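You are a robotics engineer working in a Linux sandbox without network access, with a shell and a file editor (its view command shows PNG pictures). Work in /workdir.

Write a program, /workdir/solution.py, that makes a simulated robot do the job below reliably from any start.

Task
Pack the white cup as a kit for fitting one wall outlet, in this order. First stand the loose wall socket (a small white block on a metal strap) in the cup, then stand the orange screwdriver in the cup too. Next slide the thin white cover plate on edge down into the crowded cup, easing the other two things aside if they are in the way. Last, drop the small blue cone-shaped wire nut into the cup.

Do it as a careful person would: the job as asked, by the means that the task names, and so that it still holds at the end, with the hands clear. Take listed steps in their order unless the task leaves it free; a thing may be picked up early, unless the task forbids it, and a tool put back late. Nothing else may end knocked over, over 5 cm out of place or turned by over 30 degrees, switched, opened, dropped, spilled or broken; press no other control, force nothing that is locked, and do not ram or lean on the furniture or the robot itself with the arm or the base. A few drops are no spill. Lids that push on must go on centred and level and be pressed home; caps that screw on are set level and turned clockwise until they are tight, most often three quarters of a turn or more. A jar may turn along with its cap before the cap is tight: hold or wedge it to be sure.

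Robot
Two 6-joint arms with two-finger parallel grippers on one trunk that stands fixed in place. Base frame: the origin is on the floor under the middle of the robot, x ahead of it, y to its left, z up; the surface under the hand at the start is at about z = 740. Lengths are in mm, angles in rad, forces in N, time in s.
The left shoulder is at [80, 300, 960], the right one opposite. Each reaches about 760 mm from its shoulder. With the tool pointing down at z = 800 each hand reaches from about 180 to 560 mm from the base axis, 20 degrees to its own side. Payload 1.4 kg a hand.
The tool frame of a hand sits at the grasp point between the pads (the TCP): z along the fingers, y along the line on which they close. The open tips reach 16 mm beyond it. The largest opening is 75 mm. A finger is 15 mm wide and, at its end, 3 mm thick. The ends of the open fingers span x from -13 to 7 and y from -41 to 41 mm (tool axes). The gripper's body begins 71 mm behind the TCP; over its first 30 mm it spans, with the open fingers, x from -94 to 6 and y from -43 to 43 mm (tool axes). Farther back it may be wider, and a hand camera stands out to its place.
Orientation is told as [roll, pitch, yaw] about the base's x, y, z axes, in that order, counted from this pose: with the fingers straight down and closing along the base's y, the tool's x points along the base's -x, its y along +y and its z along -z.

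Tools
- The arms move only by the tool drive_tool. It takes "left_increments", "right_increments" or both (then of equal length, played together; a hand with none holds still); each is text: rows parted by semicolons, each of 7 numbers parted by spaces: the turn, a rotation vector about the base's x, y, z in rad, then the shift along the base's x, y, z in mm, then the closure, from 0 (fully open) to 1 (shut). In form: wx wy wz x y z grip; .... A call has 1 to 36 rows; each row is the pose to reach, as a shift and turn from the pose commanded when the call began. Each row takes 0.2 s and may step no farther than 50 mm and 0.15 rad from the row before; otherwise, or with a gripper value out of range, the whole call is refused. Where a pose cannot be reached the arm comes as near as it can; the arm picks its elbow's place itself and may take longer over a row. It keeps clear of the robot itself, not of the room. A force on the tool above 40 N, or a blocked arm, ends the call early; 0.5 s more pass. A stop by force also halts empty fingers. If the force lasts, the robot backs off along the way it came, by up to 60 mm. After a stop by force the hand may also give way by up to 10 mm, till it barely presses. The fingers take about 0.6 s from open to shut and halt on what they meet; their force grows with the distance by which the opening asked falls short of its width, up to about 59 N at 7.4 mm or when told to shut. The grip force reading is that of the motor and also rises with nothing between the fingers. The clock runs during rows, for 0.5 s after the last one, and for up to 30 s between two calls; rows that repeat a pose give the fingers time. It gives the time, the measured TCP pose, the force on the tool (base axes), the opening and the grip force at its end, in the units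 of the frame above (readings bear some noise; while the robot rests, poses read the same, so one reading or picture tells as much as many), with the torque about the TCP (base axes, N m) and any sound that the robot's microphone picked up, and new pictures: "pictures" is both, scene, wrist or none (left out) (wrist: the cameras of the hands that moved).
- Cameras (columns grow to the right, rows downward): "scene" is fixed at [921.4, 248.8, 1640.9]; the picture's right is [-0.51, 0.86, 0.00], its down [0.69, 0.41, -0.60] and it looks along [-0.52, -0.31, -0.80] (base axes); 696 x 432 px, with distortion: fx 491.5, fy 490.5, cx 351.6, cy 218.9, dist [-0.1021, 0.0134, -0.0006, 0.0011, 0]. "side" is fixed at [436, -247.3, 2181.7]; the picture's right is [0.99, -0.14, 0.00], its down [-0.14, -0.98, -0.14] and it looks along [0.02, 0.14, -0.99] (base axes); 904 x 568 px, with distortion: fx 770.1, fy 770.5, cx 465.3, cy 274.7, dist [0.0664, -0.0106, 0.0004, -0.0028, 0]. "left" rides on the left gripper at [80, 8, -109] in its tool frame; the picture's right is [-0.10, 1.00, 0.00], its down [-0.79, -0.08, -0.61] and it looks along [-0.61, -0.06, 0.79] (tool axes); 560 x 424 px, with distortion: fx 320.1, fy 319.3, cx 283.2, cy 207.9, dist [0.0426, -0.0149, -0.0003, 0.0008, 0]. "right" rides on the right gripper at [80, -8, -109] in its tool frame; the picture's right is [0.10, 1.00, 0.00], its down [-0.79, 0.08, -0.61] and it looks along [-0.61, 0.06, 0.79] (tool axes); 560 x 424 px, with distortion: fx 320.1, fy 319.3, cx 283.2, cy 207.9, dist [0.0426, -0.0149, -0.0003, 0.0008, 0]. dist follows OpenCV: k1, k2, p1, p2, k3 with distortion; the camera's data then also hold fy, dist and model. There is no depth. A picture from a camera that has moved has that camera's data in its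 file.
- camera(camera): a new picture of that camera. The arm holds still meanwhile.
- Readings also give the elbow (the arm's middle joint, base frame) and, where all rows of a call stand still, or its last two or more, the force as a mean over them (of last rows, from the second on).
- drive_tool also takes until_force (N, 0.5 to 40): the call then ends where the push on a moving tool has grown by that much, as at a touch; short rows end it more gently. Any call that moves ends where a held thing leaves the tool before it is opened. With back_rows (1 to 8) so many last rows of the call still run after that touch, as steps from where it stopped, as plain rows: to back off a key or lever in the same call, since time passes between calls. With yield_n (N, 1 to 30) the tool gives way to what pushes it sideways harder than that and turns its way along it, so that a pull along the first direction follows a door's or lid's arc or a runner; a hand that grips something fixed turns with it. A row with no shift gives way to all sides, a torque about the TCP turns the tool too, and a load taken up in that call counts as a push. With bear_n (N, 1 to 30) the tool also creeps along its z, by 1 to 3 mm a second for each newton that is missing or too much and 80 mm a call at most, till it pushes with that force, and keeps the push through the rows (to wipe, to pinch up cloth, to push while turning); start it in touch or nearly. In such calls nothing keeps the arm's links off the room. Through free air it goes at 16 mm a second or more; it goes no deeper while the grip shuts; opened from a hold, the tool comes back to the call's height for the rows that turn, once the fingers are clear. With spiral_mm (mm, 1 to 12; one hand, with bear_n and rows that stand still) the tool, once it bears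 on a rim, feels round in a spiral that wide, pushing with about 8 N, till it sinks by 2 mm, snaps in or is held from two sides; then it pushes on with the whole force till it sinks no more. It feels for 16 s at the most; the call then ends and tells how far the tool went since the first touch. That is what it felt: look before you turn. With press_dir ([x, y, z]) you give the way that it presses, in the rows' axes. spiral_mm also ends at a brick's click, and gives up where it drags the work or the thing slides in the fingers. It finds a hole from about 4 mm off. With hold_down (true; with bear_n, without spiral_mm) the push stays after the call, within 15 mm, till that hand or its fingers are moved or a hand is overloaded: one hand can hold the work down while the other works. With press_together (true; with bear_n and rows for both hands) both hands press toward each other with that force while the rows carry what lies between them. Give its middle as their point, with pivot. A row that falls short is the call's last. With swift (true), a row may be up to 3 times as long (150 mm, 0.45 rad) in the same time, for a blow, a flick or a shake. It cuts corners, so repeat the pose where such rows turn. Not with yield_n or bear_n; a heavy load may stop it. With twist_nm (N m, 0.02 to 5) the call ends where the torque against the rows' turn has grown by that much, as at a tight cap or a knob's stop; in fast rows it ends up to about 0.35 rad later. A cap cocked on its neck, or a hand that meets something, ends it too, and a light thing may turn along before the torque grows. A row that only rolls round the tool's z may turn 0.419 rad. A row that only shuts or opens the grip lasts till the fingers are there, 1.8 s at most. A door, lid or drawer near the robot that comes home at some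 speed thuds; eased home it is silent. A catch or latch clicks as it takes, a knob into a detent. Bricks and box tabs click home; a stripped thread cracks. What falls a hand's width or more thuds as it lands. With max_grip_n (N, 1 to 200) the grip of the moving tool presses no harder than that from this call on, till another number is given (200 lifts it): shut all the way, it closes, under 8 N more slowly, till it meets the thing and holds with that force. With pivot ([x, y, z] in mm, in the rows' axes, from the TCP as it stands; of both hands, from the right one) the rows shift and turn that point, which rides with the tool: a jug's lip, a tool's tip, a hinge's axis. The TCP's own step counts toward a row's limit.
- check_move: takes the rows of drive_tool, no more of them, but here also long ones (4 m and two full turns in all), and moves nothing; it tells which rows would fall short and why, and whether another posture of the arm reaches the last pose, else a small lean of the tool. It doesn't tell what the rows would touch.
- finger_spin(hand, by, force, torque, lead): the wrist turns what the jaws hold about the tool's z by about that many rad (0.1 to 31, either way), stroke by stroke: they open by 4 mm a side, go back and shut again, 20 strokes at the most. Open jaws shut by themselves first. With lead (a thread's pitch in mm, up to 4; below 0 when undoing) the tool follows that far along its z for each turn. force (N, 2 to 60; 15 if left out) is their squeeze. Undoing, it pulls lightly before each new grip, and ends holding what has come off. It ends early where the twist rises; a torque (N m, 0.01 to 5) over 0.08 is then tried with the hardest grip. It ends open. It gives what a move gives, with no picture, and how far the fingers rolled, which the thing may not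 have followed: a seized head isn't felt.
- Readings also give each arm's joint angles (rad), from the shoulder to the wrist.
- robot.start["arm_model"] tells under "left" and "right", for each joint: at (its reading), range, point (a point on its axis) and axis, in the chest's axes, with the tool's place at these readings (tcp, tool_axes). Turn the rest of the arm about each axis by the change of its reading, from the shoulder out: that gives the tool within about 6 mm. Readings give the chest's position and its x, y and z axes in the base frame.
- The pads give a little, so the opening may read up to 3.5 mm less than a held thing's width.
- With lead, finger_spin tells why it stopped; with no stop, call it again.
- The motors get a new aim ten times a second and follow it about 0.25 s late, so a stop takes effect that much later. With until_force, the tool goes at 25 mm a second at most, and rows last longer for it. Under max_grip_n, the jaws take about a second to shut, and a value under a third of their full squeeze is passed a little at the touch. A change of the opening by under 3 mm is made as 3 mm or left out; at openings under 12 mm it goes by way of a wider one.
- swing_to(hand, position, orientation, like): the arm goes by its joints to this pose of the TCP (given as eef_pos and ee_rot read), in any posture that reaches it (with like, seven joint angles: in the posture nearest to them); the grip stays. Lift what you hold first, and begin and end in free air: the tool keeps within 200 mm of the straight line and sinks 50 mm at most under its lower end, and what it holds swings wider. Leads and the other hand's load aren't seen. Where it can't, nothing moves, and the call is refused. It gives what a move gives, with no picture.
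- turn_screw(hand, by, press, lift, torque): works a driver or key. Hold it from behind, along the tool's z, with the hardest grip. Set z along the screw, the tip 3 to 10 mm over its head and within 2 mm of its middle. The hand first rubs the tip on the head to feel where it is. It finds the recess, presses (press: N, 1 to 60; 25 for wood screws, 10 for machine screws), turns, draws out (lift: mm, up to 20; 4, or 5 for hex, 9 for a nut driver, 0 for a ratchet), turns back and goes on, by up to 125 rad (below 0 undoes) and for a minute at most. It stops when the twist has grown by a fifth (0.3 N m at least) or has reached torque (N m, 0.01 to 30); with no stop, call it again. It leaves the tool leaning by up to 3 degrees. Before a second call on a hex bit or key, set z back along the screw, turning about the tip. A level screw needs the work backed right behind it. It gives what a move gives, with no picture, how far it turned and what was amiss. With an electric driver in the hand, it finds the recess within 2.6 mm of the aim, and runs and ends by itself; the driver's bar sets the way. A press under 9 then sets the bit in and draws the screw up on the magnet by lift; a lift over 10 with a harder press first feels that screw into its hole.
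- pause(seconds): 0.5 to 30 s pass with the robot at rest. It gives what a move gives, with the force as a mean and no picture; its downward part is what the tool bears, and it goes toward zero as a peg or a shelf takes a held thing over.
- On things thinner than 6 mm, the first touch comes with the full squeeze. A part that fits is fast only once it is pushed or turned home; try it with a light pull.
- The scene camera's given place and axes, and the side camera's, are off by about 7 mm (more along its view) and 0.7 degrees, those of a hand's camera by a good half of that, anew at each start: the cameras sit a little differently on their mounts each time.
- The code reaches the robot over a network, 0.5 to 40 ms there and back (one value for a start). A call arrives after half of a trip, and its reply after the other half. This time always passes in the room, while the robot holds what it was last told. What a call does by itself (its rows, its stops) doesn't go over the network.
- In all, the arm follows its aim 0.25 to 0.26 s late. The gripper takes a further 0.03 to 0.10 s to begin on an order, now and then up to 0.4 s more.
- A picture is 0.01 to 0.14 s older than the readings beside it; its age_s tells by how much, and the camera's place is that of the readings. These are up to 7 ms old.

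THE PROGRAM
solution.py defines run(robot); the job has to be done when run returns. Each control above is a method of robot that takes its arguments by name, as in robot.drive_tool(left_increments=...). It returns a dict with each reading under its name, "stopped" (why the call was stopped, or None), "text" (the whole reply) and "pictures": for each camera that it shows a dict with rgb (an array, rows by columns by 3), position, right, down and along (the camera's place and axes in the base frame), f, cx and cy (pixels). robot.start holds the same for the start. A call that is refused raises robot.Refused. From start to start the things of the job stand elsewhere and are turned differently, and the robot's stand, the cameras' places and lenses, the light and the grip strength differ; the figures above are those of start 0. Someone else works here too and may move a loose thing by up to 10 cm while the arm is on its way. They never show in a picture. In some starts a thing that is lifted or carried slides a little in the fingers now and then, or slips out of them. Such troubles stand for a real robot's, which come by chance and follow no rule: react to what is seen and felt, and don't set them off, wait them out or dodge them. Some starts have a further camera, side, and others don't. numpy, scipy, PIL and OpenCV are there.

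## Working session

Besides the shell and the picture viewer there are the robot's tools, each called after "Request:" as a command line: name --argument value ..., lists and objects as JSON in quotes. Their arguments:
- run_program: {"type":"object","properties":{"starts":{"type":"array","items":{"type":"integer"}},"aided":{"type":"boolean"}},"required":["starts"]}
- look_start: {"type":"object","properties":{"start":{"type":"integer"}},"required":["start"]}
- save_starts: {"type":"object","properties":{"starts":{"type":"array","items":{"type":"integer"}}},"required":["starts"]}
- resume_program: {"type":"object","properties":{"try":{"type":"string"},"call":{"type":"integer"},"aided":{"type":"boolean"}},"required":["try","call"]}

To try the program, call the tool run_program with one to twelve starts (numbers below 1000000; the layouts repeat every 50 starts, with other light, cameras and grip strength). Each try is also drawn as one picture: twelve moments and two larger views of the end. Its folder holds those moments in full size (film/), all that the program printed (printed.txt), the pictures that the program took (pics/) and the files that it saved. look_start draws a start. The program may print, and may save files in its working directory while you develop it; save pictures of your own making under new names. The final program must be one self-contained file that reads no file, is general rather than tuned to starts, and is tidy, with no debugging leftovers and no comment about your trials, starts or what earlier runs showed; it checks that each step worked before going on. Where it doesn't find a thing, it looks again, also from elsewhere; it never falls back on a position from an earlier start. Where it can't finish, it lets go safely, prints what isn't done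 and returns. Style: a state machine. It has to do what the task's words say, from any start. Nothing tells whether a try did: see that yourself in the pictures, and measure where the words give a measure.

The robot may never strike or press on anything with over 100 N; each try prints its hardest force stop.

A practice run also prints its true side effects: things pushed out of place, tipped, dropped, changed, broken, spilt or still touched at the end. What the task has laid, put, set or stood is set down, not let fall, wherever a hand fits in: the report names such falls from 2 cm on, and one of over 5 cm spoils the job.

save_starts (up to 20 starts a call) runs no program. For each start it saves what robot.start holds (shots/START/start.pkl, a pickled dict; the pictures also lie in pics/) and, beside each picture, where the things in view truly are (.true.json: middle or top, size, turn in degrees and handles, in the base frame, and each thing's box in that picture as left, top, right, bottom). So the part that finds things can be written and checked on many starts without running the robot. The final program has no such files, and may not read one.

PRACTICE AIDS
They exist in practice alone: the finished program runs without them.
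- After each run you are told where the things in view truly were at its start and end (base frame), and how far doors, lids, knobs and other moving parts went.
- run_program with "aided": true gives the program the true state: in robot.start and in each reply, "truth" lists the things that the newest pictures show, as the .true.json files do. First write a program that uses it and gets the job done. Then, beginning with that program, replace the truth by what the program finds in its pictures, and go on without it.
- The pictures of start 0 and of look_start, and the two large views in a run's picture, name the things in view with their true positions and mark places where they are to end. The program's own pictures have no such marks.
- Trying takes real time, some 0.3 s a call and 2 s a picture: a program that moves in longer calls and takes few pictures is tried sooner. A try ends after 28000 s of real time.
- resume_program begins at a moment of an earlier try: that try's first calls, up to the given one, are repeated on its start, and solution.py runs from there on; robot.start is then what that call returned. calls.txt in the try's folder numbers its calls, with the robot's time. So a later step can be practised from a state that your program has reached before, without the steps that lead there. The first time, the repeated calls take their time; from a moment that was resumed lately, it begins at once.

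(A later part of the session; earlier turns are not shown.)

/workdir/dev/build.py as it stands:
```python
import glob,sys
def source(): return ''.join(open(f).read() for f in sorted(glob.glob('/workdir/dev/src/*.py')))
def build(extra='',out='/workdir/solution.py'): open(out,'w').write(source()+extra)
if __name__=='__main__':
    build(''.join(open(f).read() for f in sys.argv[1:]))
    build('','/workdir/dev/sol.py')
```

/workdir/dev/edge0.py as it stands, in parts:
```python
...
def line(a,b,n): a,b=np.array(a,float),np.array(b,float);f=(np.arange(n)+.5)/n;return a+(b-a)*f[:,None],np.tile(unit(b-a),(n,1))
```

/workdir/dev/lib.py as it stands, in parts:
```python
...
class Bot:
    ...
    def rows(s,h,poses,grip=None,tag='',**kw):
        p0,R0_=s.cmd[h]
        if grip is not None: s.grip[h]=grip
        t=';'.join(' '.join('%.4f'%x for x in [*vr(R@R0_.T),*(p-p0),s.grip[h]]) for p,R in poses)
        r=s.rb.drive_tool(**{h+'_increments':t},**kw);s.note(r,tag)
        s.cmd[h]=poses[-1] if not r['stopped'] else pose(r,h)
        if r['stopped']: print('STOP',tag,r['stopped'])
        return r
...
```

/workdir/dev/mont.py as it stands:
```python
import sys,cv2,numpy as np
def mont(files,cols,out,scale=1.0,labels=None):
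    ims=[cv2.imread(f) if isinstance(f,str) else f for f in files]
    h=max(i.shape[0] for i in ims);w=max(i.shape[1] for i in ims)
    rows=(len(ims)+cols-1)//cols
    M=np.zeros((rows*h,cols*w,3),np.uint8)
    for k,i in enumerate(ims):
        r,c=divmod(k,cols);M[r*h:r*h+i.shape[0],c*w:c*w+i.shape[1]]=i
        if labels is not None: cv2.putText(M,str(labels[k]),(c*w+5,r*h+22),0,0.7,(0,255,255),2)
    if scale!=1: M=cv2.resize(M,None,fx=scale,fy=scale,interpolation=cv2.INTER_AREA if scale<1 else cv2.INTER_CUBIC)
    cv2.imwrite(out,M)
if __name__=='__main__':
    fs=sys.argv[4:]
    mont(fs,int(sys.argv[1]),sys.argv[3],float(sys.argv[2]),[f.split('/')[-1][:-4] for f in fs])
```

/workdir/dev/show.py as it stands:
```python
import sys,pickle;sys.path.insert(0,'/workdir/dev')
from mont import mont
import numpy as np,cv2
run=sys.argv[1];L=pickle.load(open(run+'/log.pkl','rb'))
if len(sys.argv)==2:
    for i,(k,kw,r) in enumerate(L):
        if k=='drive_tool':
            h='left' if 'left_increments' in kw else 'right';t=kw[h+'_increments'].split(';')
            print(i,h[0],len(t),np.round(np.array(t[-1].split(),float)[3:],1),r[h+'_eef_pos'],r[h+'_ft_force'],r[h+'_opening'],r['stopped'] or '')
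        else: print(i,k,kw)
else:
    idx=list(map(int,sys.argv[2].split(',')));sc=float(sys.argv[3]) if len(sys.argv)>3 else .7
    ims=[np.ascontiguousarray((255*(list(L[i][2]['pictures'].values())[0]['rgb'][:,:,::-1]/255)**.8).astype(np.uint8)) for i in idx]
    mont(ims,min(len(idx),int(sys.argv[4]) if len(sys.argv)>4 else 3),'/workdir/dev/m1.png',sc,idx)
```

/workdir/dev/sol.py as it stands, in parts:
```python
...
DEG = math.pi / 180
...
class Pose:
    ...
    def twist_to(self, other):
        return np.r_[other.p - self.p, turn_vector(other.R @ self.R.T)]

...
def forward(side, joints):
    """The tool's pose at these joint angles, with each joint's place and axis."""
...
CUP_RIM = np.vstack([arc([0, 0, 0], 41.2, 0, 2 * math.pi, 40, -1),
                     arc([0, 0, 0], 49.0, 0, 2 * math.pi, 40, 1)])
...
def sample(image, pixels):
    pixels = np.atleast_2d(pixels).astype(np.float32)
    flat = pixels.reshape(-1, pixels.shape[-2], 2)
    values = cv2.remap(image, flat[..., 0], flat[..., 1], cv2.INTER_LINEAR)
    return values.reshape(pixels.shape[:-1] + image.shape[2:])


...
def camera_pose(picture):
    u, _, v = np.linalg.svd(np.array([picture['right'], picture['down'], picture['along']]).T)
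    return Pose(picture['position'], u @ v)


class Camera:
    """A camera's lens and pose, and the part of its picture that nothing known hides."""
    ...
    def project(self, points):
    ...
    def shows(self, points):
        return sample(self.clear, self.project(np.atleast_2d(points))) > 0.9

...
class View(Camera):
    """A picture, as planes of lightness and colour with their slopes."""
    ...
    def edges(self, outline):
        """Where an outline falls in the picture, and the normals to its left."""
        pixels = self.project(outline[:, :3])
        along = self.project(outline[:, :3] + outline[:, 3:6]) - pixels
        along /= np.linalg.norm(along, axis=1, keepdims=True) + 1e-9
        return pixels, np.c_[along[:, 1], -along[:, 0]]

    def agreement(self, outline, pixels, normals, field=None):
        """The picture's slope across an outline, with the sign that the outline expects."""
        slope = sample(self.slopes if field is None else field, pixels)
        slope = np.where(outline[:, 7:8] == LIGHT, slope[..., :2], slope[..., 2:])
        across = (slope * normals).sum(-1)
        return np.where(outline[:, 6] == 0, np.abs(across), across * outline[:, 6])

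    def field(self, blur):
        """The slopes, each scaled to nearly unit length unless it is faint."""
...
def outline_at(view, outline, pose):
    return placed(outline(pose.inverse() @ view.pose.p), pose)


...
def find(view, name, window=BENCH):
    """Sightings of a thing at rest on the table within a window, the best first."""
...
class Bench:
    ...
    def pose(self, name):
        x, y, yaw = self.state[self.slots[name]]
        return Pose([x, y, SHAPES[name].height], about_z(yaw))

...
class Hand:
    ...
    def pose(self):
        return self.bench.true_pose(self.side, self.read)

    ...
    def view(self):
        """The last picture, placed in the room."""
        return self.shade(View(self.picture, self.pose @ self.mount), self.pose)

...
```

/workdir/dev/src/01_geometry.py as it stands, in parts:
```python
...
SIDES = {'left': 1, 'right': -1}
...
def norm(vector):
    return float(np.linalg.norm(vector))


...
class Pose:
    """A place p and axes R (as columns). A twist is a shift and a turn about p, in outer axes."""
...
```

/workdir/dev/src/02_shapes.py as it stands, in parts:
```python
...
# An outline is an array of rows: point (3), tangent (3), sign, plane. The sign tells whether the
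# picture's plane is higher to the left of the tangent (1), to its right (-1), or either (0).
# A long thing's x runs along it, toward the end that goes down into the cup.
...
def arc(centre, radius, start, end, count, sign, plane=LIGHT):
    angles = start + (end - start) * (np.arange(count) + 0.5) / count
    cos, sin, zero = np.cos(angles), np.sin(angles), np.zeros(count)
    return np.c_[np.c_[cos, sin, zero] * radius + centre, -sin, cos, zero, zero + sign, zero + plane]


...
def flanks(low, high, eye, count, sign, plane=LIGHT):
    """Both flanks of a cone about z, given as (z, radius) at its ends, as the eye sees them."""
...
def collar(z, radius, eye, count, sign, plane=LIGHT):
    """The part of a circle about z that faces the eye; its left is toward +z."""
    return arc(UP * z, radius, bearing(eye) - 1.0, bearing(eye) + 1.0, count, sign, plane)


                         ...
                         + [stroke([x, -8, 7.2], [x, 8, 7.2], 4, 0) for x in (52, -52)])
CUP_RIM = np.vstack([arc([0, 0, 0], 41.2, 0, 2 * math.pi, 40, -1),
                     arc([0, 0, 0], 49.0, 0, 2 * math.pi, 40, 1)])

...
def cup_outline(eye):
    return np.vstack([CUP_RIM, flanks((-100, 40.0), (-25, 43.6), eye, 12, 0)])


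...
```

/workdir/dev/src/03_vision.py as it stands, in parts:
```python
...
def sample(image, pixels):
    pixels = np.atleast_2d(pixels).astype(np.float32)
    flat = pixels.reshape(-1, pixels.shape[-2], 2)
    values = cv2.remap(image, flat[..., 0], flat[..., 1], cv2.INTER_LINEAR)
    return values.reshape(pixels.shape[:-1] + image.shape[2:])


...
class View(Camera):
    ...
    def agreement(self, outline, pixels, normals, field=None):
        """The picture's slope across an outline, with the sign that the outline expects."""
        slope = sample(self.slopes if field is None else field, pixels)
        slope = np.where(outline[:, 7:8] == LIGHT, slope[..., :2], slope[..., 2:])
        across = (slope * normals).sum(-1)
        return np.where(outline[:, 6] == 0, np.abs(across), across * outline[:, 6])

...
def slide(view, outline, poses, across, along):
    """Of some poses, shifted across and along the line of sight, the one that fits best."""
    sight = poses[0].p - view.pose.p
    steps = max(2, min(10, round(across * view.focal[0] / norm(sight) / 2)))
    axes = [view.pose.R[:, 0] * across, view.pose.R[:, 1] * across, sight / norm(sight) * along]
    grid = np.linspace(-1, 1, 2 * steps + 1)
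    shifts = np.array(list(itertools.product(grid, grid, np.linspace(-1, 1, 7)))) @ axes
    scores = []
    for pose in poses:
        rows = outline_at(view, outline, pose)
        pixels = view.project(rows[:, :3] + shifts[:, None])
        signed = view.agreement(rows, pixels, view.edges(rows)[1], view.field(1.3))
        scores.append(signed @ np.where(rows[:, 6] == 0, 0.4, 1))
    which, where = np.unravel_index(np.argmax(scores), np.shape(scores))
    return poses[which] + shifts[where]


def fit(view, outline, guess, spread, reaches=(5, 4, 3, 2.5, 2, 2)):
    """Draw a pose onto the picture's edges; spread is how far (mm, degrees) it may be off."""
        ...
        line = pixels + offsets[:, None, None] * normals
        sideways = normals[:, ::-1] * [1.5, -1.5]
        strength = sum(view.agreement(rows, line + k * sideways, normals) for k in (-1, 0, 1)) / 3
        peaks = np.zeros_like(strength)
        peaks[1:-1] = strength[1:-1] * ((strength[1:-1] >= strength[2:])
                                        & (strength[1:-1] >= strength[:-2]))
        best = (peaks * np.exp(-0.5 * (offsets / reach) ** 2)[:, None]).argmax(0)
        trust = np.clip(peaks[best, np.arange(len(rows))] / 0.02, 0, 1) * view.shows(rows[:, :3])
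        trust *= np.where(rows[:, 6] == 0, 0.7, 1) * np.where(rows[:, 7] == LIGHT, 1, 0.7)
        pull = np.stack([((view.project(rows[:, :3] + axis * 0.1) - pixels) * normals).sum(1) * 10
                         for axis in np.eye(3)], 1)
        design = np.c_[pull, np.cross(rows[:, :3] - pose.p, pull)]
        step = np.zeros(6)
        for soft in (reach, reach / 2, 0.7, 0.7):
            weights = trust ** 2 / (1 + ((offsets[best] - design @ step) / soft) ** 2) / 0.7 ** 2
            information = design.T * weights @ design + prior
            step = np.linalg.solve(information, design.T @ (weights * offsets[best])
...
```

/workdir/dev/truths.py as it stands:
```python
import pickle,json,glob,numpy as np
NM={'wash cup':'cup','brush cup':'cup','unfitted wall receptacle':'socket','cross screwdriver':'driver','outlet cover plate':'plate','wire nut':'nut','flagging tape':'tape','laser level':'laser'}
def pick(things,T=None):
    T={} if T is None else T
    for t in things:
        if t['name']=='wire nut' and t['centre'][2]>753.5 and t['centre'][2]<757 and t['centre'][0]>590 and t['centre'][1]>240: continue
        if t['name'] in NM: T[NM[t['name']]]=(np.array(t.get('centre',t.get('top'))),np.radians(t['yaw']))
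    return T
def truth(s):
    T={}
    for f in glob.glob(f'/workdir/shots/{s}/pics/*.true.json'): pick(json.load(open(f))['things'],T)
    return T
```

```bash
cd /workdir; cat > dev/t_mv.py <<'E'
import sys,pickle;sys.path.insert(0,'/workdir/dev')
from sol import *
np.set_printoptions(precision=2,suppress=True,linewidth=200)
M=np.degrees(pickle.load(open('runs/008_start22/moves.pkl','rb')))
q,g,w,q1,q2,jr=M.transpose(1,0,2)
print('pose-vs-joints',(q1-jr).mean(0),(q1-jr).std(0),'hold drift',(q2-q1).std(0))
W,H=300,260;img=np.full((2*H,6*W,3),255,np.uint8)
for b in(0,1):
    s=slice(45*b,45*b+45)
    for j in range(6):
        x=(g-q)[s,j];y=(g+w-q1)[s,j]
        cv2.line(img,(j*W,b*H+H//2),(j*W+W,b*H+H//2),(200,200,200));cv2.line(img,(j*W+W//2,b*H),(j*W+W//2,b*H+H),(200,200,200))
        for a,c in zip(x,y): cv2.circle(img,(int(j*W+W/2+np.arcsinh(a*3)*45),int(b*H+H/2-c*110)),2,(255,0,0),-1)
        print(b,j,'pos %.2f %.2f neg %.2f %.2f'%(y[x>.1].mean(),y[x>.1].std(),y[x<-.1].mean(),y[x<-.1].std()))
    E=np.array([forward('left',a*DEG)[0].twist_to(forward('left',c*DEG)[0])[:3] for a,c in zip(g[s],q1[s])]);print(E.mean(0),E.std(0))
cv2.imwrite('dev/m1.png',cv2.resize(img,None,fx=.7,fy=.7,interpolation=cv2.INTER_AREA))
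E
python3 dev/t_mv.py
```

```text
pose-vs-joints [ 0.   -0.   -0.01 -0.   -2.99 -0.  ] [0.04 0.05 0.05 0.08 3.84 0.05] hold drift [0.03 0.03 0.04 0.06 0.07 0.04]
0 0 pos 0.27 0.10 neg -0.18 0.11
0 1 pos 0.63 0.12 neg -0.69 0.12
0 2 pos 0.21 0.20 neg -0.45 0.19
0 3 pos 0.18 0.24 neg -0.18 0.16
0 4 pos 0.16 0.14 neg -0.23 0.16
0 5 pos 0.30 0.14 neg -0.18 0.11
[-0.66  0.32 -0.61] [1.39 0.66 1.22]
1 0 pos 0.21 0.09 neg -0.22 0.10
1 1 pos 0.70 0.12 neg -0.72 0.10
1 2 pos 0.24 0.14 neg -0.49 0.19
1 3 pos 0.44 0.28 neg -0.43 0.30
1 4 pos 0.24 0.16 neg -0.19 0.18
1 5 pos 0.24 0.10 neg -0.23 0.10
[-0.43  0.05 -1.1 ] [0.72 0.82 2.27]
```

View /workdir/dev/m1.png

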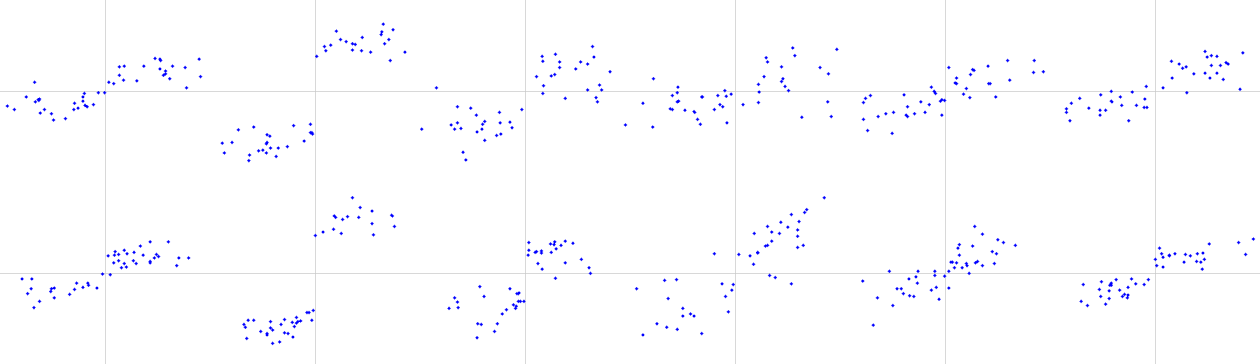

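```bash
cd /workdir; cat > dev/t_mv2.py <<'E'
import sys,pickle;sys.path.insert(0,'/workdir/dev')
from sol import *
from scipy.optimize import least_squares
np.set_printoptions(precision=2,suppress=True,linewidth=200)
M=np.degrees(pickle.load(open('runs/008_start22/moves.pkl','rb')))
q,g,w,q1,q2,jr=M.transpose(1,0,2)
for b in(0,1):
  for j in range(6):
    i=np.arange(45*b+1,45*b+45);prev=(g+w-q2)[i-1,j];d=(q1-q)[i,j];lag=(g+w-q1)[i,j]
    f=lambda p:(p[1]+np.sign(d)*p[0])+(prev-p[1]-np.sign(d)*p[0])*np.exp(-abs(d)/p[2])-lag
    r=least_squares(f,[.3,0,.2],bounds=([0,-1,.001],[2,1,3]));print(b,j,r.x,'res %.2f'%r.fun.std(),'prevcorr %.2f'%np.corrcoef(r.fun,prev)[0,1], 'ac %.2f'%np.corrcoef(r.fun[1:],r.fun[:-1])[0,1])
E
python3 dev/t_mv2.py
```

```text
0 0 [0.21 0.04 0.  ] res 0.11 prevcorr -0.16 ac 0.01
0 1 [ 0.55 -0.08  0.01] res 0.36 prevcorr 0.31 ac -0.05
0 2 [ 0.31 -0.13  0.01] res 0.22 prevcorr -0.38 ac 0.16
0 3 [ 0.17 -0.01  0.  ] res 0.20 prevcorr 0.12 ac -0.03
0 4 [ 0.21 -0.03  0.16] res 0.16 prevcorr -0.10 ac 0.09
0 5 [0.23 0.05 0.  ] res 0.13 prevcorr -0.03 ac -0.09
1 0 [ 0.23 -0.01  0.17] res 0.09 prevcorr 0.03 ac -0.39
1 1 [ 0.58 -0.06  0.  ] res 0.37 prevcorr -0.09 ac 0.09
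1 2 [ 0.22 -0.15  0.  ] res 0.31 prevcorr 0.19 ac -0.26
1 3 [0.43 0.01 0.15] res 0.30 prevcorr 0.04 ac -0.11
1 4 [0.15 0.01 0.01] res 0.22 prevcorr 0.12 ac -0.26
1 5 [0.24 0.   0.16] res 0.10 prevcorr 0.01 ac -0.03
```

```bash
cd /workdir; python3 dev/show.py runs/007_start22 | grep camera | tr '\n' ' '; python3 dev/show.py runs/007_start22 6,22,24,29 1.0 2
```

```text
2 camera {'camera': 'left'} 4 camera {'camera': 'left'} 6 camera {'camera': 'left'} 8 camera {'camera': 'left'} 11 camera {'camera': 'left'} 22 camera {'camera': 'left'} 24 camera {'camera': 'left'} 28 camera {'camera': 'left'} 29 camera {'camera': 'side'} 35 camera {'camera': 'side'} 39 camera {'camera': 'side'} 40 camera {'camera': 'left'} 42 camera {'camera': 'side'} 
```

View /workdir/dev/m1.png

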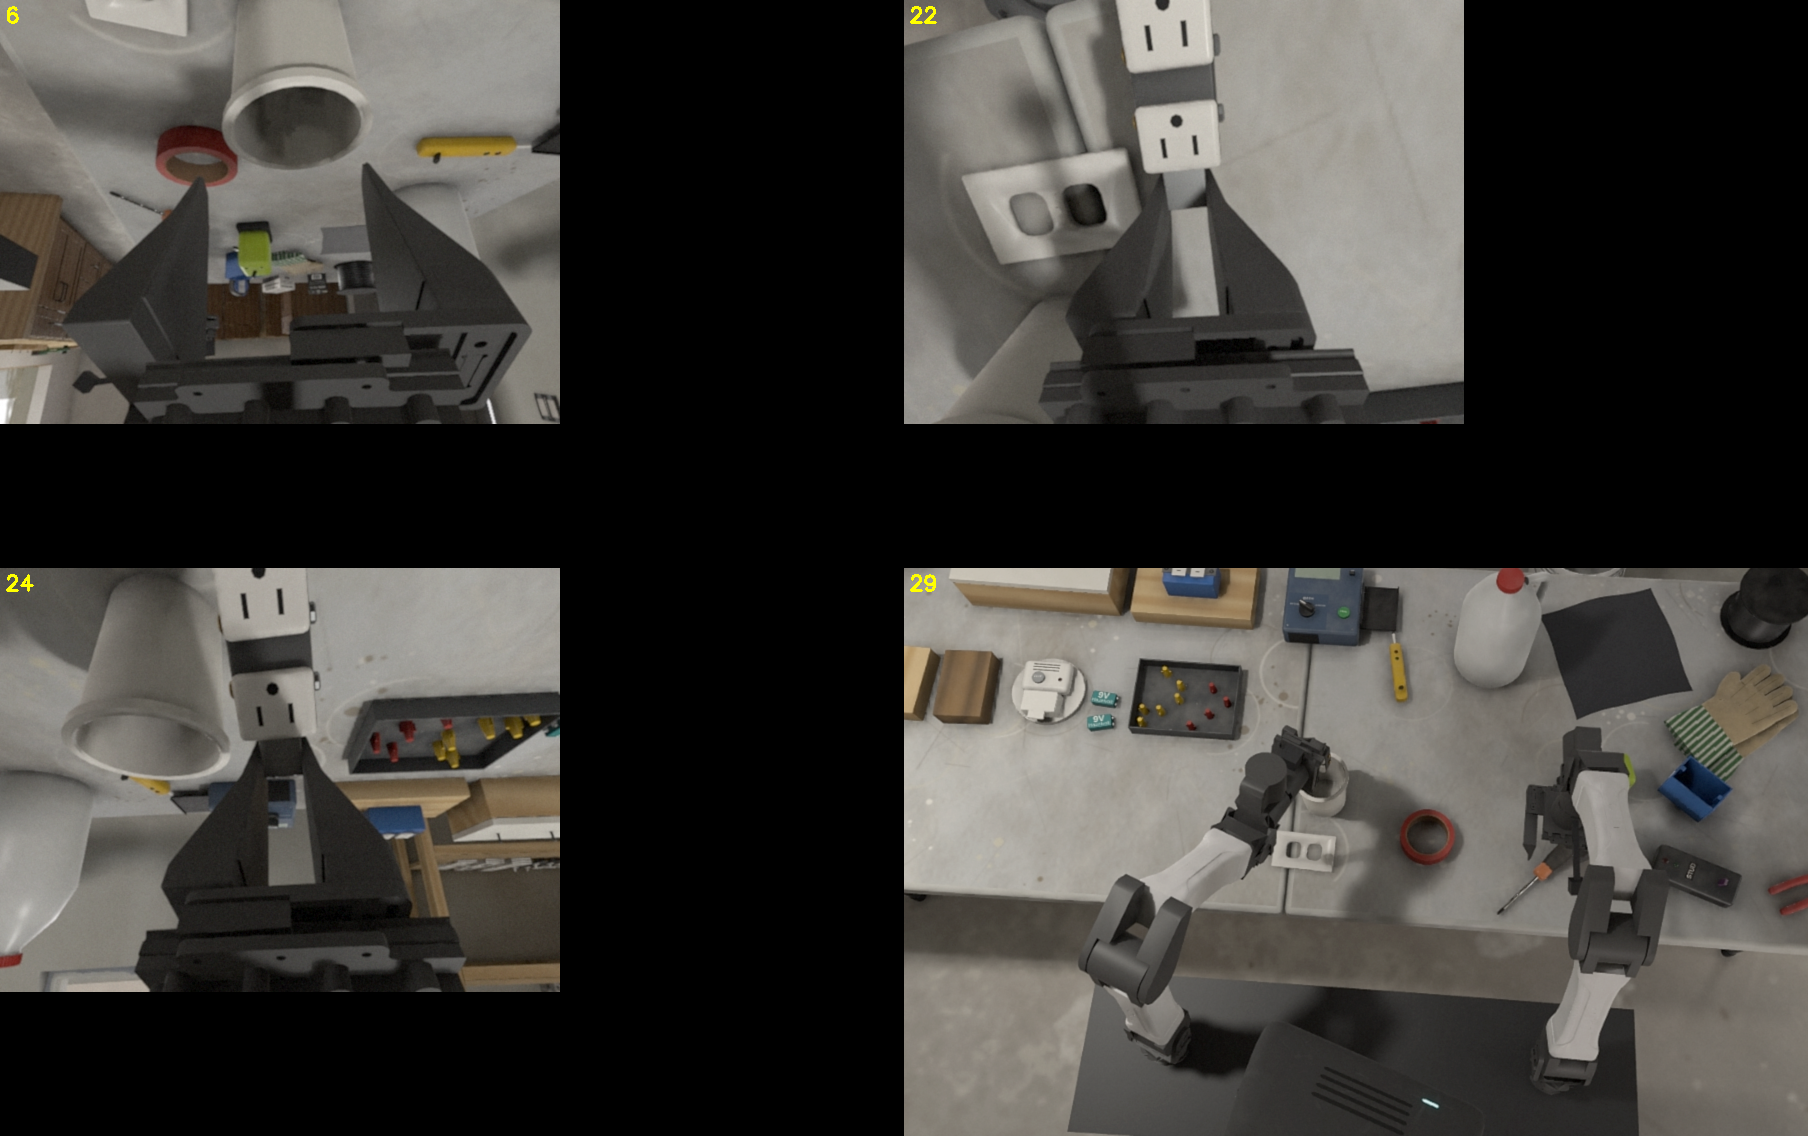

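```bash
cd /workdir; cat > dev/ov.py <<'E'
import sys,pickle;sys.path.insert(0,'/workdir/dev')
from sol import *
from mont import mont
def overlay(pic,v,rows,pad=25,size=420,dots=True):
    px,n=v.edges(rows);a=v.agreement(rows,px,n,v.field(0));sh=v.shows(rows[:,:3])
    h,w=pic['rgb'].shape[:2]
    lo=np.clip(px.min(0)-pad,0,[w-20,h-20]).astype(int);hi=np.clip(px.max(0)+pad,lo+20,[w,h]).astype(int)
    im=(255*(pic['rgb'][lo[1]:hi[1],lo[0]:hi[0],::-1]/255)**.8).astype(np.uint8);k=size/max(im.shape[:2])
    im=cv2.resize(im,None,fx=k,fy=k,interpolation=cv2.INTER_CUBIC)
    for p,s,q in zip((px-lo+.5)*k-.5,a,sh):
        if dots: cv2.circle(im,(int(round(p[0])),int(round(p[1]))),1,(255,0,0) if not q else (0,220,0) if s>.4 else (0,200,255) if s>-.2 else (0,0,255),-1)
    return im
E
cat > dev/t_cup.py <<'E'
from ov import *
import glob
ims=[]
L=pickle.load(open('/workdir/runs/007_start22/log.pkl','rb'))
P=[(L[i][2]['pictures']['left'],np.array([530,104.])) for i in(6,24,28)]
for pic,c in P:
    v=View(pic,camera_pose(pic));S=find(v,'cup',np.array([c-60,c+60]))
    if not S: continue
    print(S[0].score,S[0].pose.p)
    ims.append(overlay(pic,v,outline_at(v,cup_outline,S[0].pose),size=520))
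mont(ims,3,'/workdir/dev/m1.png')
E
cd dev; python3 build.py; python3 t_cup.py; ls ../runs/004_start2
```

```text
0.5749096407660382 [527.55580049 104.33830721 841.84564152]
0.4983554498787205 [506.95005512 119.10808276 845.90712958]
T.pkl
calls.txt
film
film.png
log.pkl
pics
printed.txt
solution.py
```

View /workdir/dev/m1.png

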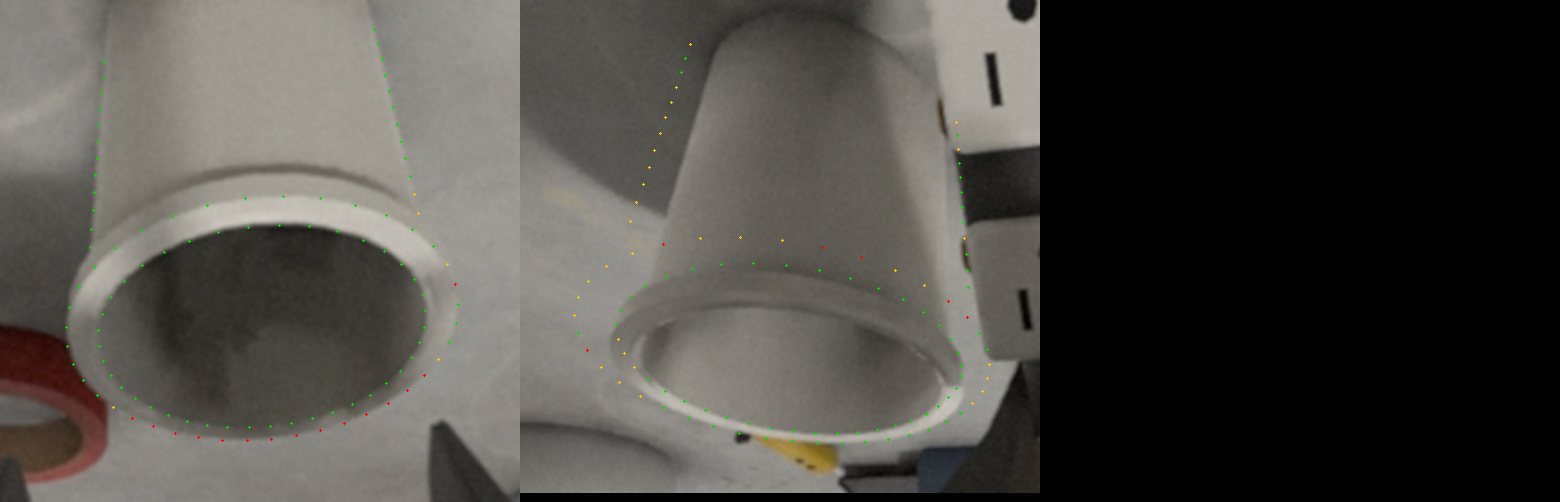

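```bash
cd /workdir/dev; cat > cups.py <<'E'
from ov import *
import glob
def cups():
    P=[]
    for d in sorted(glob.glob('/workdir/runs/004_*'))+['/workdir/runs/007_start22']:
        L=pickle.load(open(d+'/log.pkl','rb'));c=None
        R=[e[-1] if not isinstance(e,dict) else e for e in L]
        for r in R:
            for t in r.get('truth') or []:
                if t['name']=='wash cup' and c is None: c=np.array([*t['top'][:2],850.])
        for i,r in enumerate(R):
            for k,pic in (r.get('pictures') or {}).items():
                if k in SIDES and i>0:
                    v=Camera(pic,camera_pose(pic));px=v.project(c+CUP_RIM[:,:3])
                    if v.shows(c+CUP_RIM[:,:3]).mean()>.9 and px[:,1].mean()<230 and norm(c-v.pose.p)<330: P.append((d[-7:]+'_%d'%i,pic,c))
    return P
if __name__=='__main__':
    P=cups();print([p[0] for p in P]);ims=[]
    for n,pic,c in P[::max(1,len(P)//12)][:12]:
        v=View(pic,camera_pose(pic));ims.append(overlay(pic,v,outline_at(v,cup_outline,Pose(c)),size=330,dots=False))
    mont(ims,4,'/workdir/dev/m1.png')
E
python3 cups.py
```

```text
['start13_10', 'start13_36', 'start13_38', 'start13_61', 'start13_64', 'start17_36', 'start17_38', 'start17_61', 'start17_63', '_start2_36', '_start2_38', '_start2_61', '_start2_63', 'start25_36', 'start25_38', 'start25_63', '_start4_7', '_start4_8', '_start4_10', '_start4_36', '_start4_38', '_start4_61', '_start4_63', '_start7_36', '_start7_38', '_start7_61', '_start7_63', 'start22_6', 'start22_24']
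```

View /workdir/dev/m1.png

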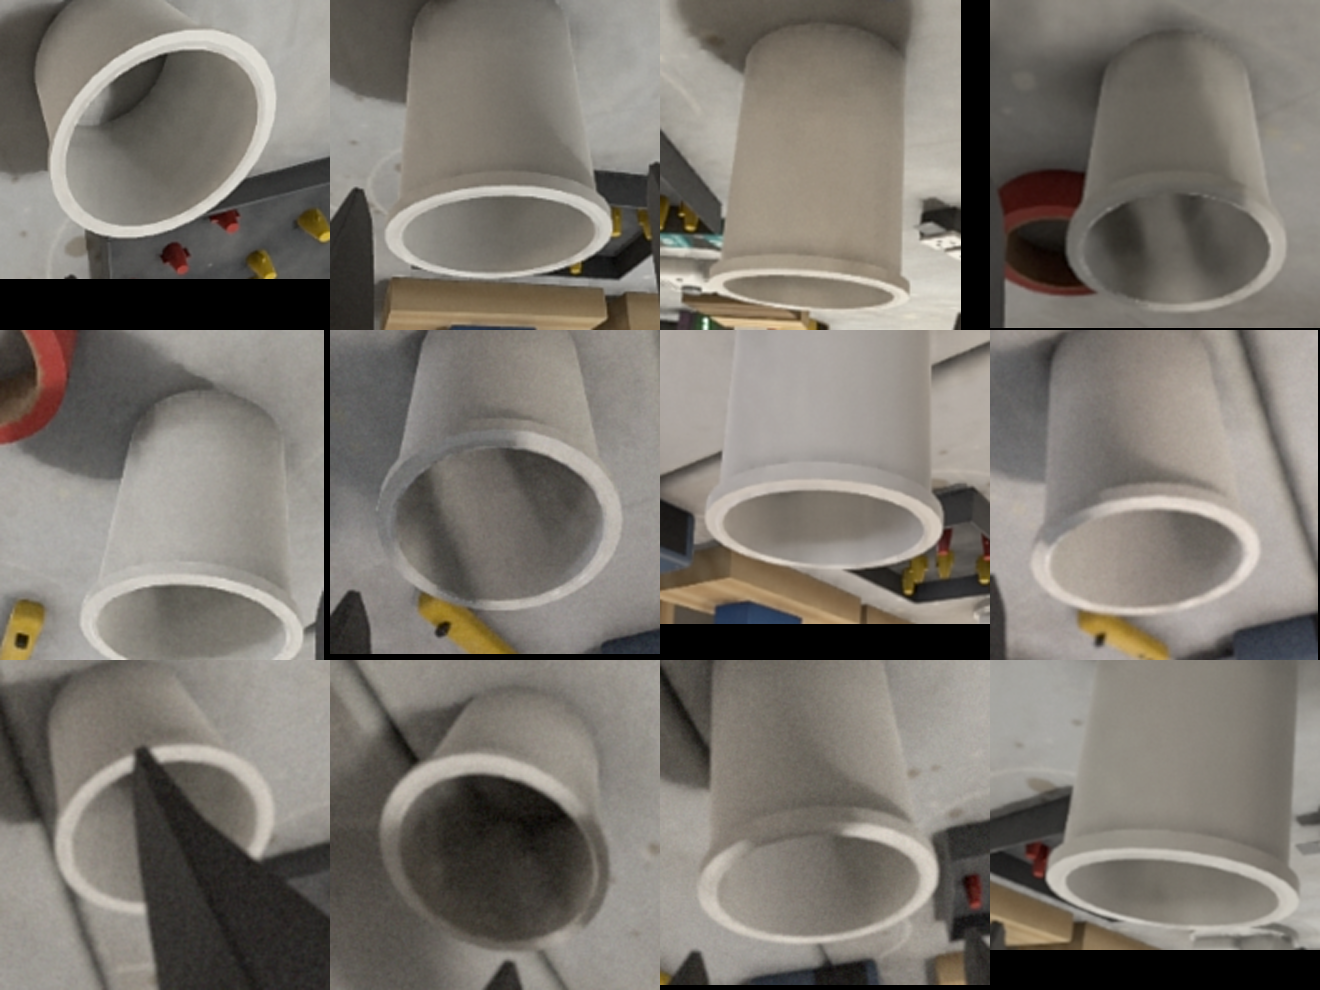

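```bash
cd /workdir/dev; python3 - <<'E'
p='src/03_vision.py';s=open(p).read()
s=s.replace('''        across = (slope * normals).sum(-1)
        return np.where(outline[:, 6] == 0, np.abs(across), across * outline[:, 6])''','''        across = slope[..., 0] * normals[:, 0] + slope[..., 1] * normals[:, 1]
        along = slope[..., 0] * normals[:, 1] - slope[..., 1] * normals[:, 0]
        sign = outline[:, 6]
        return sign * across + (1 - np.abs(sign)) * (np.abs(across) - np.abs(along))''')
s=s.replace('''        signed = view.agreement(rows, pixels, view.edges(rows)[1], view.field(1.3))
        scores.append(signed @ np.where(rows[:, 6] == 0, 0.4, 1))''','''        agreement = view.agreement(rows, pixels, view.edges(rows)[1], view.field(1.3))
        scores.append(agreement @ (0.7 + 0.3 * np.abs(rows[:, 6])))''')
s=s.replace("trust *= np.where(rows[:, 6] == 0, 0.7, 1) * np.where","trust *= (0.7 + 0.3 * np.abs(rows[:, 6])) * np.where")
open(p,'w').write(s)
p='src/02_shapes.py';s=open(p).read()
s=s.replace('''# picture's plane is higher to the left of the tangent (1), to its right (-1), or either (0).''','''# picture's plane is higher to the left of the tangent (1) or to its right (-1), or how likely so.''')
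s=s.replace('''CUP_RIM = np.vstack([arc([0, 0, 0], 41.2, 0, 2 * math.pi, 40, -1),
                     arc([0, 0, 0], 49.0, 0, 2 * math.pi, 40, 1)])''','''CUP_RIM = np.vstack([arc([0, 0, 0], 41.2, 0, 2 * math.pi, 40, -0.6),
                     arc([0, 0, 0], 49.0, 0, 2 * math.pi, 40, 0.4)])''')
open(p,'w').write(s)
E
python3 build.py; cat > t_cup.py <<'E'
from cups import *
P=cups();acc={}
F=[]
for n,pic,c in P:
    v=View(pic,camera_pose(pic));v.clear[290:]=0
    g=slide(v,cup_outline,[Pose(c)],25,20);g=slide(v,cup_outline,[g],6,12);S=fit(v,cup_outline,g,(15,15,15,4,4,4))
    F.append((v,S))
print(np.round([S.score for v,S in F],2))
F=[f for f in F if f[1].score>.55]
def sc(fn): return np.mean([np.mean(v.agreement(r,*v.edges(r),v.field(0))) for v,S in F for r in[outline_at(v,fn,S.pose)]])
print('band z',[(z,round(sc(lambda e:collar(z,49,e,12,0)),2)) for z in np.arange(-9,-2,.5)])
for z in(-110,-108,-106): print('base',z,[(r,round(sc(lambda e:collar(z,r,e,12,0)),2)) for r in range(35,43)])
print('in',[(r,round(sc(lambda e:arc([0,0,0],r,0,6.28,40,-.6)),2)) for r in np.arange(40,43,.5)])
print('out',[(r,round(sc(lambda e:arc([0,0,0],r,0,6.28,40,.4)),2)) for r in np.arange(47.5,51,.5)])
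for z in(-100,-65,-30):print('flank',z,[(r,round(sc(lambda e:flanks((z-6,r-.3),(z+6,r+.3),e,3,0)),2)) for r in np.arange(38,46,1)])
E
python3 t_cup.py | sed 's/np.float64//g;s/np.int64//g;s/np.float32//g'
```

```text
[0.81 0.83 0.79 0.76 0.75 0.79 0.7  0.22 0.76 0.74 0.71 0.77 0.82 0.75
 0.72 0.76 0.66 0.82 0.65 0.61 0.7  0.76 0.77 0.77 0.76 0.73 0.76 0.66
 0.47]
band z [((-9.0), (0.23)), ((-8.5), (0.17)), ((-8.0), (0.08)), ((-7.5), (0.11)), ((-7.0), (0.28)), ((-6.5), (0.42)), ((-6.0), (0.49)), ((-5.5), (0.5)), ((-5.0), (0.45)), ((-4.5), (0.34)), ((-4.0), (0.23)), ((-3.5), (0.16)), ((-3.0), (0.15)), ((-2.5), (0.23))]
base -110 [(35, (0.29)), (36, (0.24)), (37, (0.25)), (38, (0.36)), (39, (0.39)), (40, (0.34)), (41, (0.27)), (42, (0.27))]
base -108 [(35, (0.31)), (36, (0.32)), (37, (0.28)), (38, (0.22)), (39, (0.32)), (40, (0.37)), (41, (0.33)), (42, (0.29))]
base -106 [(35, (0.28)), (36, (0.31)), (37, (0.32)), (38, (0.31)), (39, (0.27)), (40, (0.27)), (41, (0.33)), (42, (0.32))]
in [((40.0), (0.78)), ((40.5), (0.81)), ((41.0), (0.82)), ((41.5), (0.81)), ((42.0), (0.79)), ((42.5), (0.75))]
out [((47.5), (0.66)), ((48.0), (0.72)), ((48.5), (0.75)), ((49.0), (0.76)), ((49.5), (0.74)), ((50.0), (0.7)), ((50.5), (0.63))]
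flank -100 [((38), (0.23)), ((39), (0.44)), ((40), (0.55)), ((41), (0.45)), ((42), (0.08)), ((43), (0.03)), ((44), (0.14)), ((45), (0.18))]
flank -65 [((38), (0.33)), ((39), (0.39)), ((40), (0.38)), ((41), (0.53)), ((42), (0.52)), ((43), (0.3)), ((44), (-0.02)), ((45), (-0.08))]
flank -30 [((38), (0.18)), ((39), (0.23)), ((40), (0.29)), ((41), (0.33)), ((42), (0.43)), ((43), (0.52)), ((44), (0.46)), ((45), (0.22))]
```

```bash
cd /workdir/dev; python3 - <<'E'
p='src/02_shapes.py';s=open(p).read()
s=s.replace('''    return np.vstack([CUP_RIM, flanks((-100, 40.0), (-25, 43.6), eye, 12, 0)])''','''    return np.vstack([CUP_RIM, flanks((-104, 39.8), (-20, 43.6), eye, 12, 0),
                      collar(-5.7, 49.0, eye, 12, 0), collar(-110, 39.0, eye, 8, 0)])''')
s=s.replace("arc([0, 0, 0], 41.2,","arc([0, 0, 0], 41.0,")
open(p,'w').write(s)
E
python3 build.py; cat > t_cup.py <<'E'
from cups import *
import time
P=cups()
for n,pic,c in P:
    v=View(pic,camera_pose(pic));v.clear[290:]=0;t=time.time()
    S=find(v,'cup',np.array([c[:2]-130,c[:2]+130]));t=time.time()-t
    g=slide(v,cup_outline,[Pose(c)],25,25);g=slide(v,cup_outline,[g],6,12);T=fit(v,cup_outline,g,(15,15,15,4,4,4))
    print(n,'%.2f'%T.score,'el %d'%np.degrees(np.arcsin((v.pose.p-c)[2]/norm(v.pose.p-c))),['%.2f/%d'%(s.score,norm(s.pose.p-T.pose.p)) for s in S],'%.1f'%t)
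E
python3 t_cup.py; cat t_find.py
```

```text
start13_10 0.74 el 55 ['0.75/0', '0.13/97', '0.12/89', '0.08/101'] 0.1
start13_36 0.79 el 18 ['0.78/0', '0.25/130', '0.18/82', '0.14/103'] 0.1
start13_38 0.76 el 23 ['0.76/0', '0.12/140', '0.12/92', '0.07/133'] 0.1
start13_61 0.72 el 12 ['0.26/128', '0.22/135', '0.19/90', '0.12/143'] 0.1
start13_64 0.73 el 11 ['0.26/119', '0.21/113', '0.18/103', '0.16/88'] 0.1
start17_36 0.73 el 29 ['0.60/4', '0.45/18', '0.16/118', '0.08/126'] 0.1
start17_38 0.64 el 35 ['0.64/0', '0.64/0', '0.21/66', '0.12/77'] 0.1
start17_61 0.20 el 16 ['0.40/129', '0.23/112', '0.20/118', '0.14/142'] 0.1
start17_63 0.50 el 28 ['0.52/0', '0.50/7', '0.24/161', '0.09/100'] 0.1
_start2_36 0.70 el 12 ['0.20/101', '0.19/101', '0.16/92', '0.16/89'] 0.1
_start2_38 0.67 el 44 ['0.66/0', '0.14/84', '0.09/141', '0.09/97'] 0.1
_start2_61 0.74 el 23 ['0.74/0', '0.21/150', '0.16/163', '0.12/132'] 0.1
_start2_63 0.78 el 20 ['0.77/0', '0.24/117', '0.23/91', '0.16/99'] 0.1
start25_36 0.72 el 29 ['0.72/0', '0.18/168', '0.18/135', '0.17/90'] 0.1
start25_38 0.70 el 31 ['0.70/0', '0.20/98', '0.18/70', '0.17/102'] 0.1
start25_63 0.68 el 36 ['0.68/0', '0.68/0', '0.18/121', '0.11/68'] 0.1
_start4_7 0.63 el 48 ['0.59/0', '0.15/85', '0.08/108', '0.07/64'] 0.1
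_start4_8 0.75 el 48 ['0.75/0', '0.14/76', '0.14/105', '0.10/167'] 0.1
_start4_10 0.62 el 56 ['0.62/0', '0.62/0', '0.12/132', '0.09/89'] 0.1
_start4_36 0.62 el 20 ['0.61/0', '0.18/98', '0.14/121', '0.13/96'] 0.1
_start4_38 0.68 el 28 ['0.68/0', '0.20/128', '0.16/93', '0.15/89'] 0.1
_start4_61 0.71 el 19 ['0.71/0', '0.71/0', '0.16/109', '0.13/141'] 0.1
_start4_63 0.76 el 17 ['0.76/0', '0.76/0', '0.22/87', '0.13/62'] 0.1
_start7_36 0.76 el 19 ['0.17/117', '0.16/106', '0.14/112', '0.13/154'] 0.1
_start7_38 0.53 el 18 ['0.16/117', '0.14/161', '0.13/97', '0.13/119'] 0.1
_start7_61 0.72 el 16 ['0.28/103', '0.24/91', '0.18/122', '0.18/95'] 0.1
_start7_63 0.74 el 17 ['0.34/144', '0.34/144', '0.21/100', '0.20/93'] 0.1
start22_6 0.65 el 36 ['0.65/0', '0.19/90', '0.08/112', '0.08/83'] 0.1
start22_24 0.44 el 25 ['0.37/41', '0.18/67', '0.15/85', '0.13/85'] 0.1
import sys,pickle,time;sys.path.insert(0,'/workdir/dev')
import build;build.build('','/workdir/dev/sol.py')
from sol import *
from truths import truth
np.set_printoptions(precision=2,suppress=True,linewidth=200)
N={'cup':'cup','socket':'socket','plate':'plate','screwdriver':'driver','nut':'nut'}
res={}
t0=time.time()
for s in range(int(sys.argv[1]),int(sys.argv[2])):
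    st=pickle.load(open(f'shots/{s}/start.pkl','rb'));T=truth(s)
    for cam in('scene','side'):
        pic=st['pictures'][cam];v=View(pic,camera_pose(pic))
        for n in N:
            S=find(v,n);P=T[N[n]][0]
            ok=[x for x in S if norm((x.pose.p-P)[:2])<35 and (n!='screwdriver' or x.pose.R[:,0]@heading(T['driver'][1])>.9)]
            bad=[x for x in S if x not in ok]
            res.setdefault((n,cam),[]).append((ok[0].score if ok else 0,bad[0].score if bad else 0,s,bad[0].pose.p if bad else None))
print(time.time()-t0)
for k,r in res.items():
    a=np.array([x[:2] for x in r]);print(k,'true',np.percentile(a[:,0],[0,10,25,50,90]),'false',np.percentile(a[:,1],[50,90,100]),'wins',(a[:,0]>a[:,1]).sum(),[(x[2],round(x[0],2),round(x[1],2),x[3].astype(int).tolist()) for x in r if x[1]>=x[0] and x[1]>.45][:5])
```

```bash
cd /workdir/dev; cat > t_zone.py <<'E'
from ov import *
from truths import truth
ims=[]
for s in(4,9,13,23,36,38,21,35,16,33,27,19):
    st=pickle.load(open(f'/workdir/shots/{s}/start.pkl','rb'));pic=st['pictures']['side'];v=Camera(pic,camera_pose(pic))
    xs,ys=np.arange(850,180,-3.),np.arange(700,-620,-3.)
    G=np.dstack([*np.meshgrid(xs,ys,indexing='ij'),np.full((len(xs),len(ys)),740.)])
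    im=np.ascontiguousarray(sample(pic['rgb'],v.project(G))[:,:,::-1])
    cv2.rectangle(im,(int((700-520)/3),int((850-560)/3)),(int((700-0)/3),int((850-280)/3)),(0,255,0),1);ims.append(im)
mont(ims,3,'/workdir/dev/m1.png',1,(4,9,13,23,36,38,21,35,16,33,27,19))
E
python3 t_zone.py
```

```text
(no output)
```

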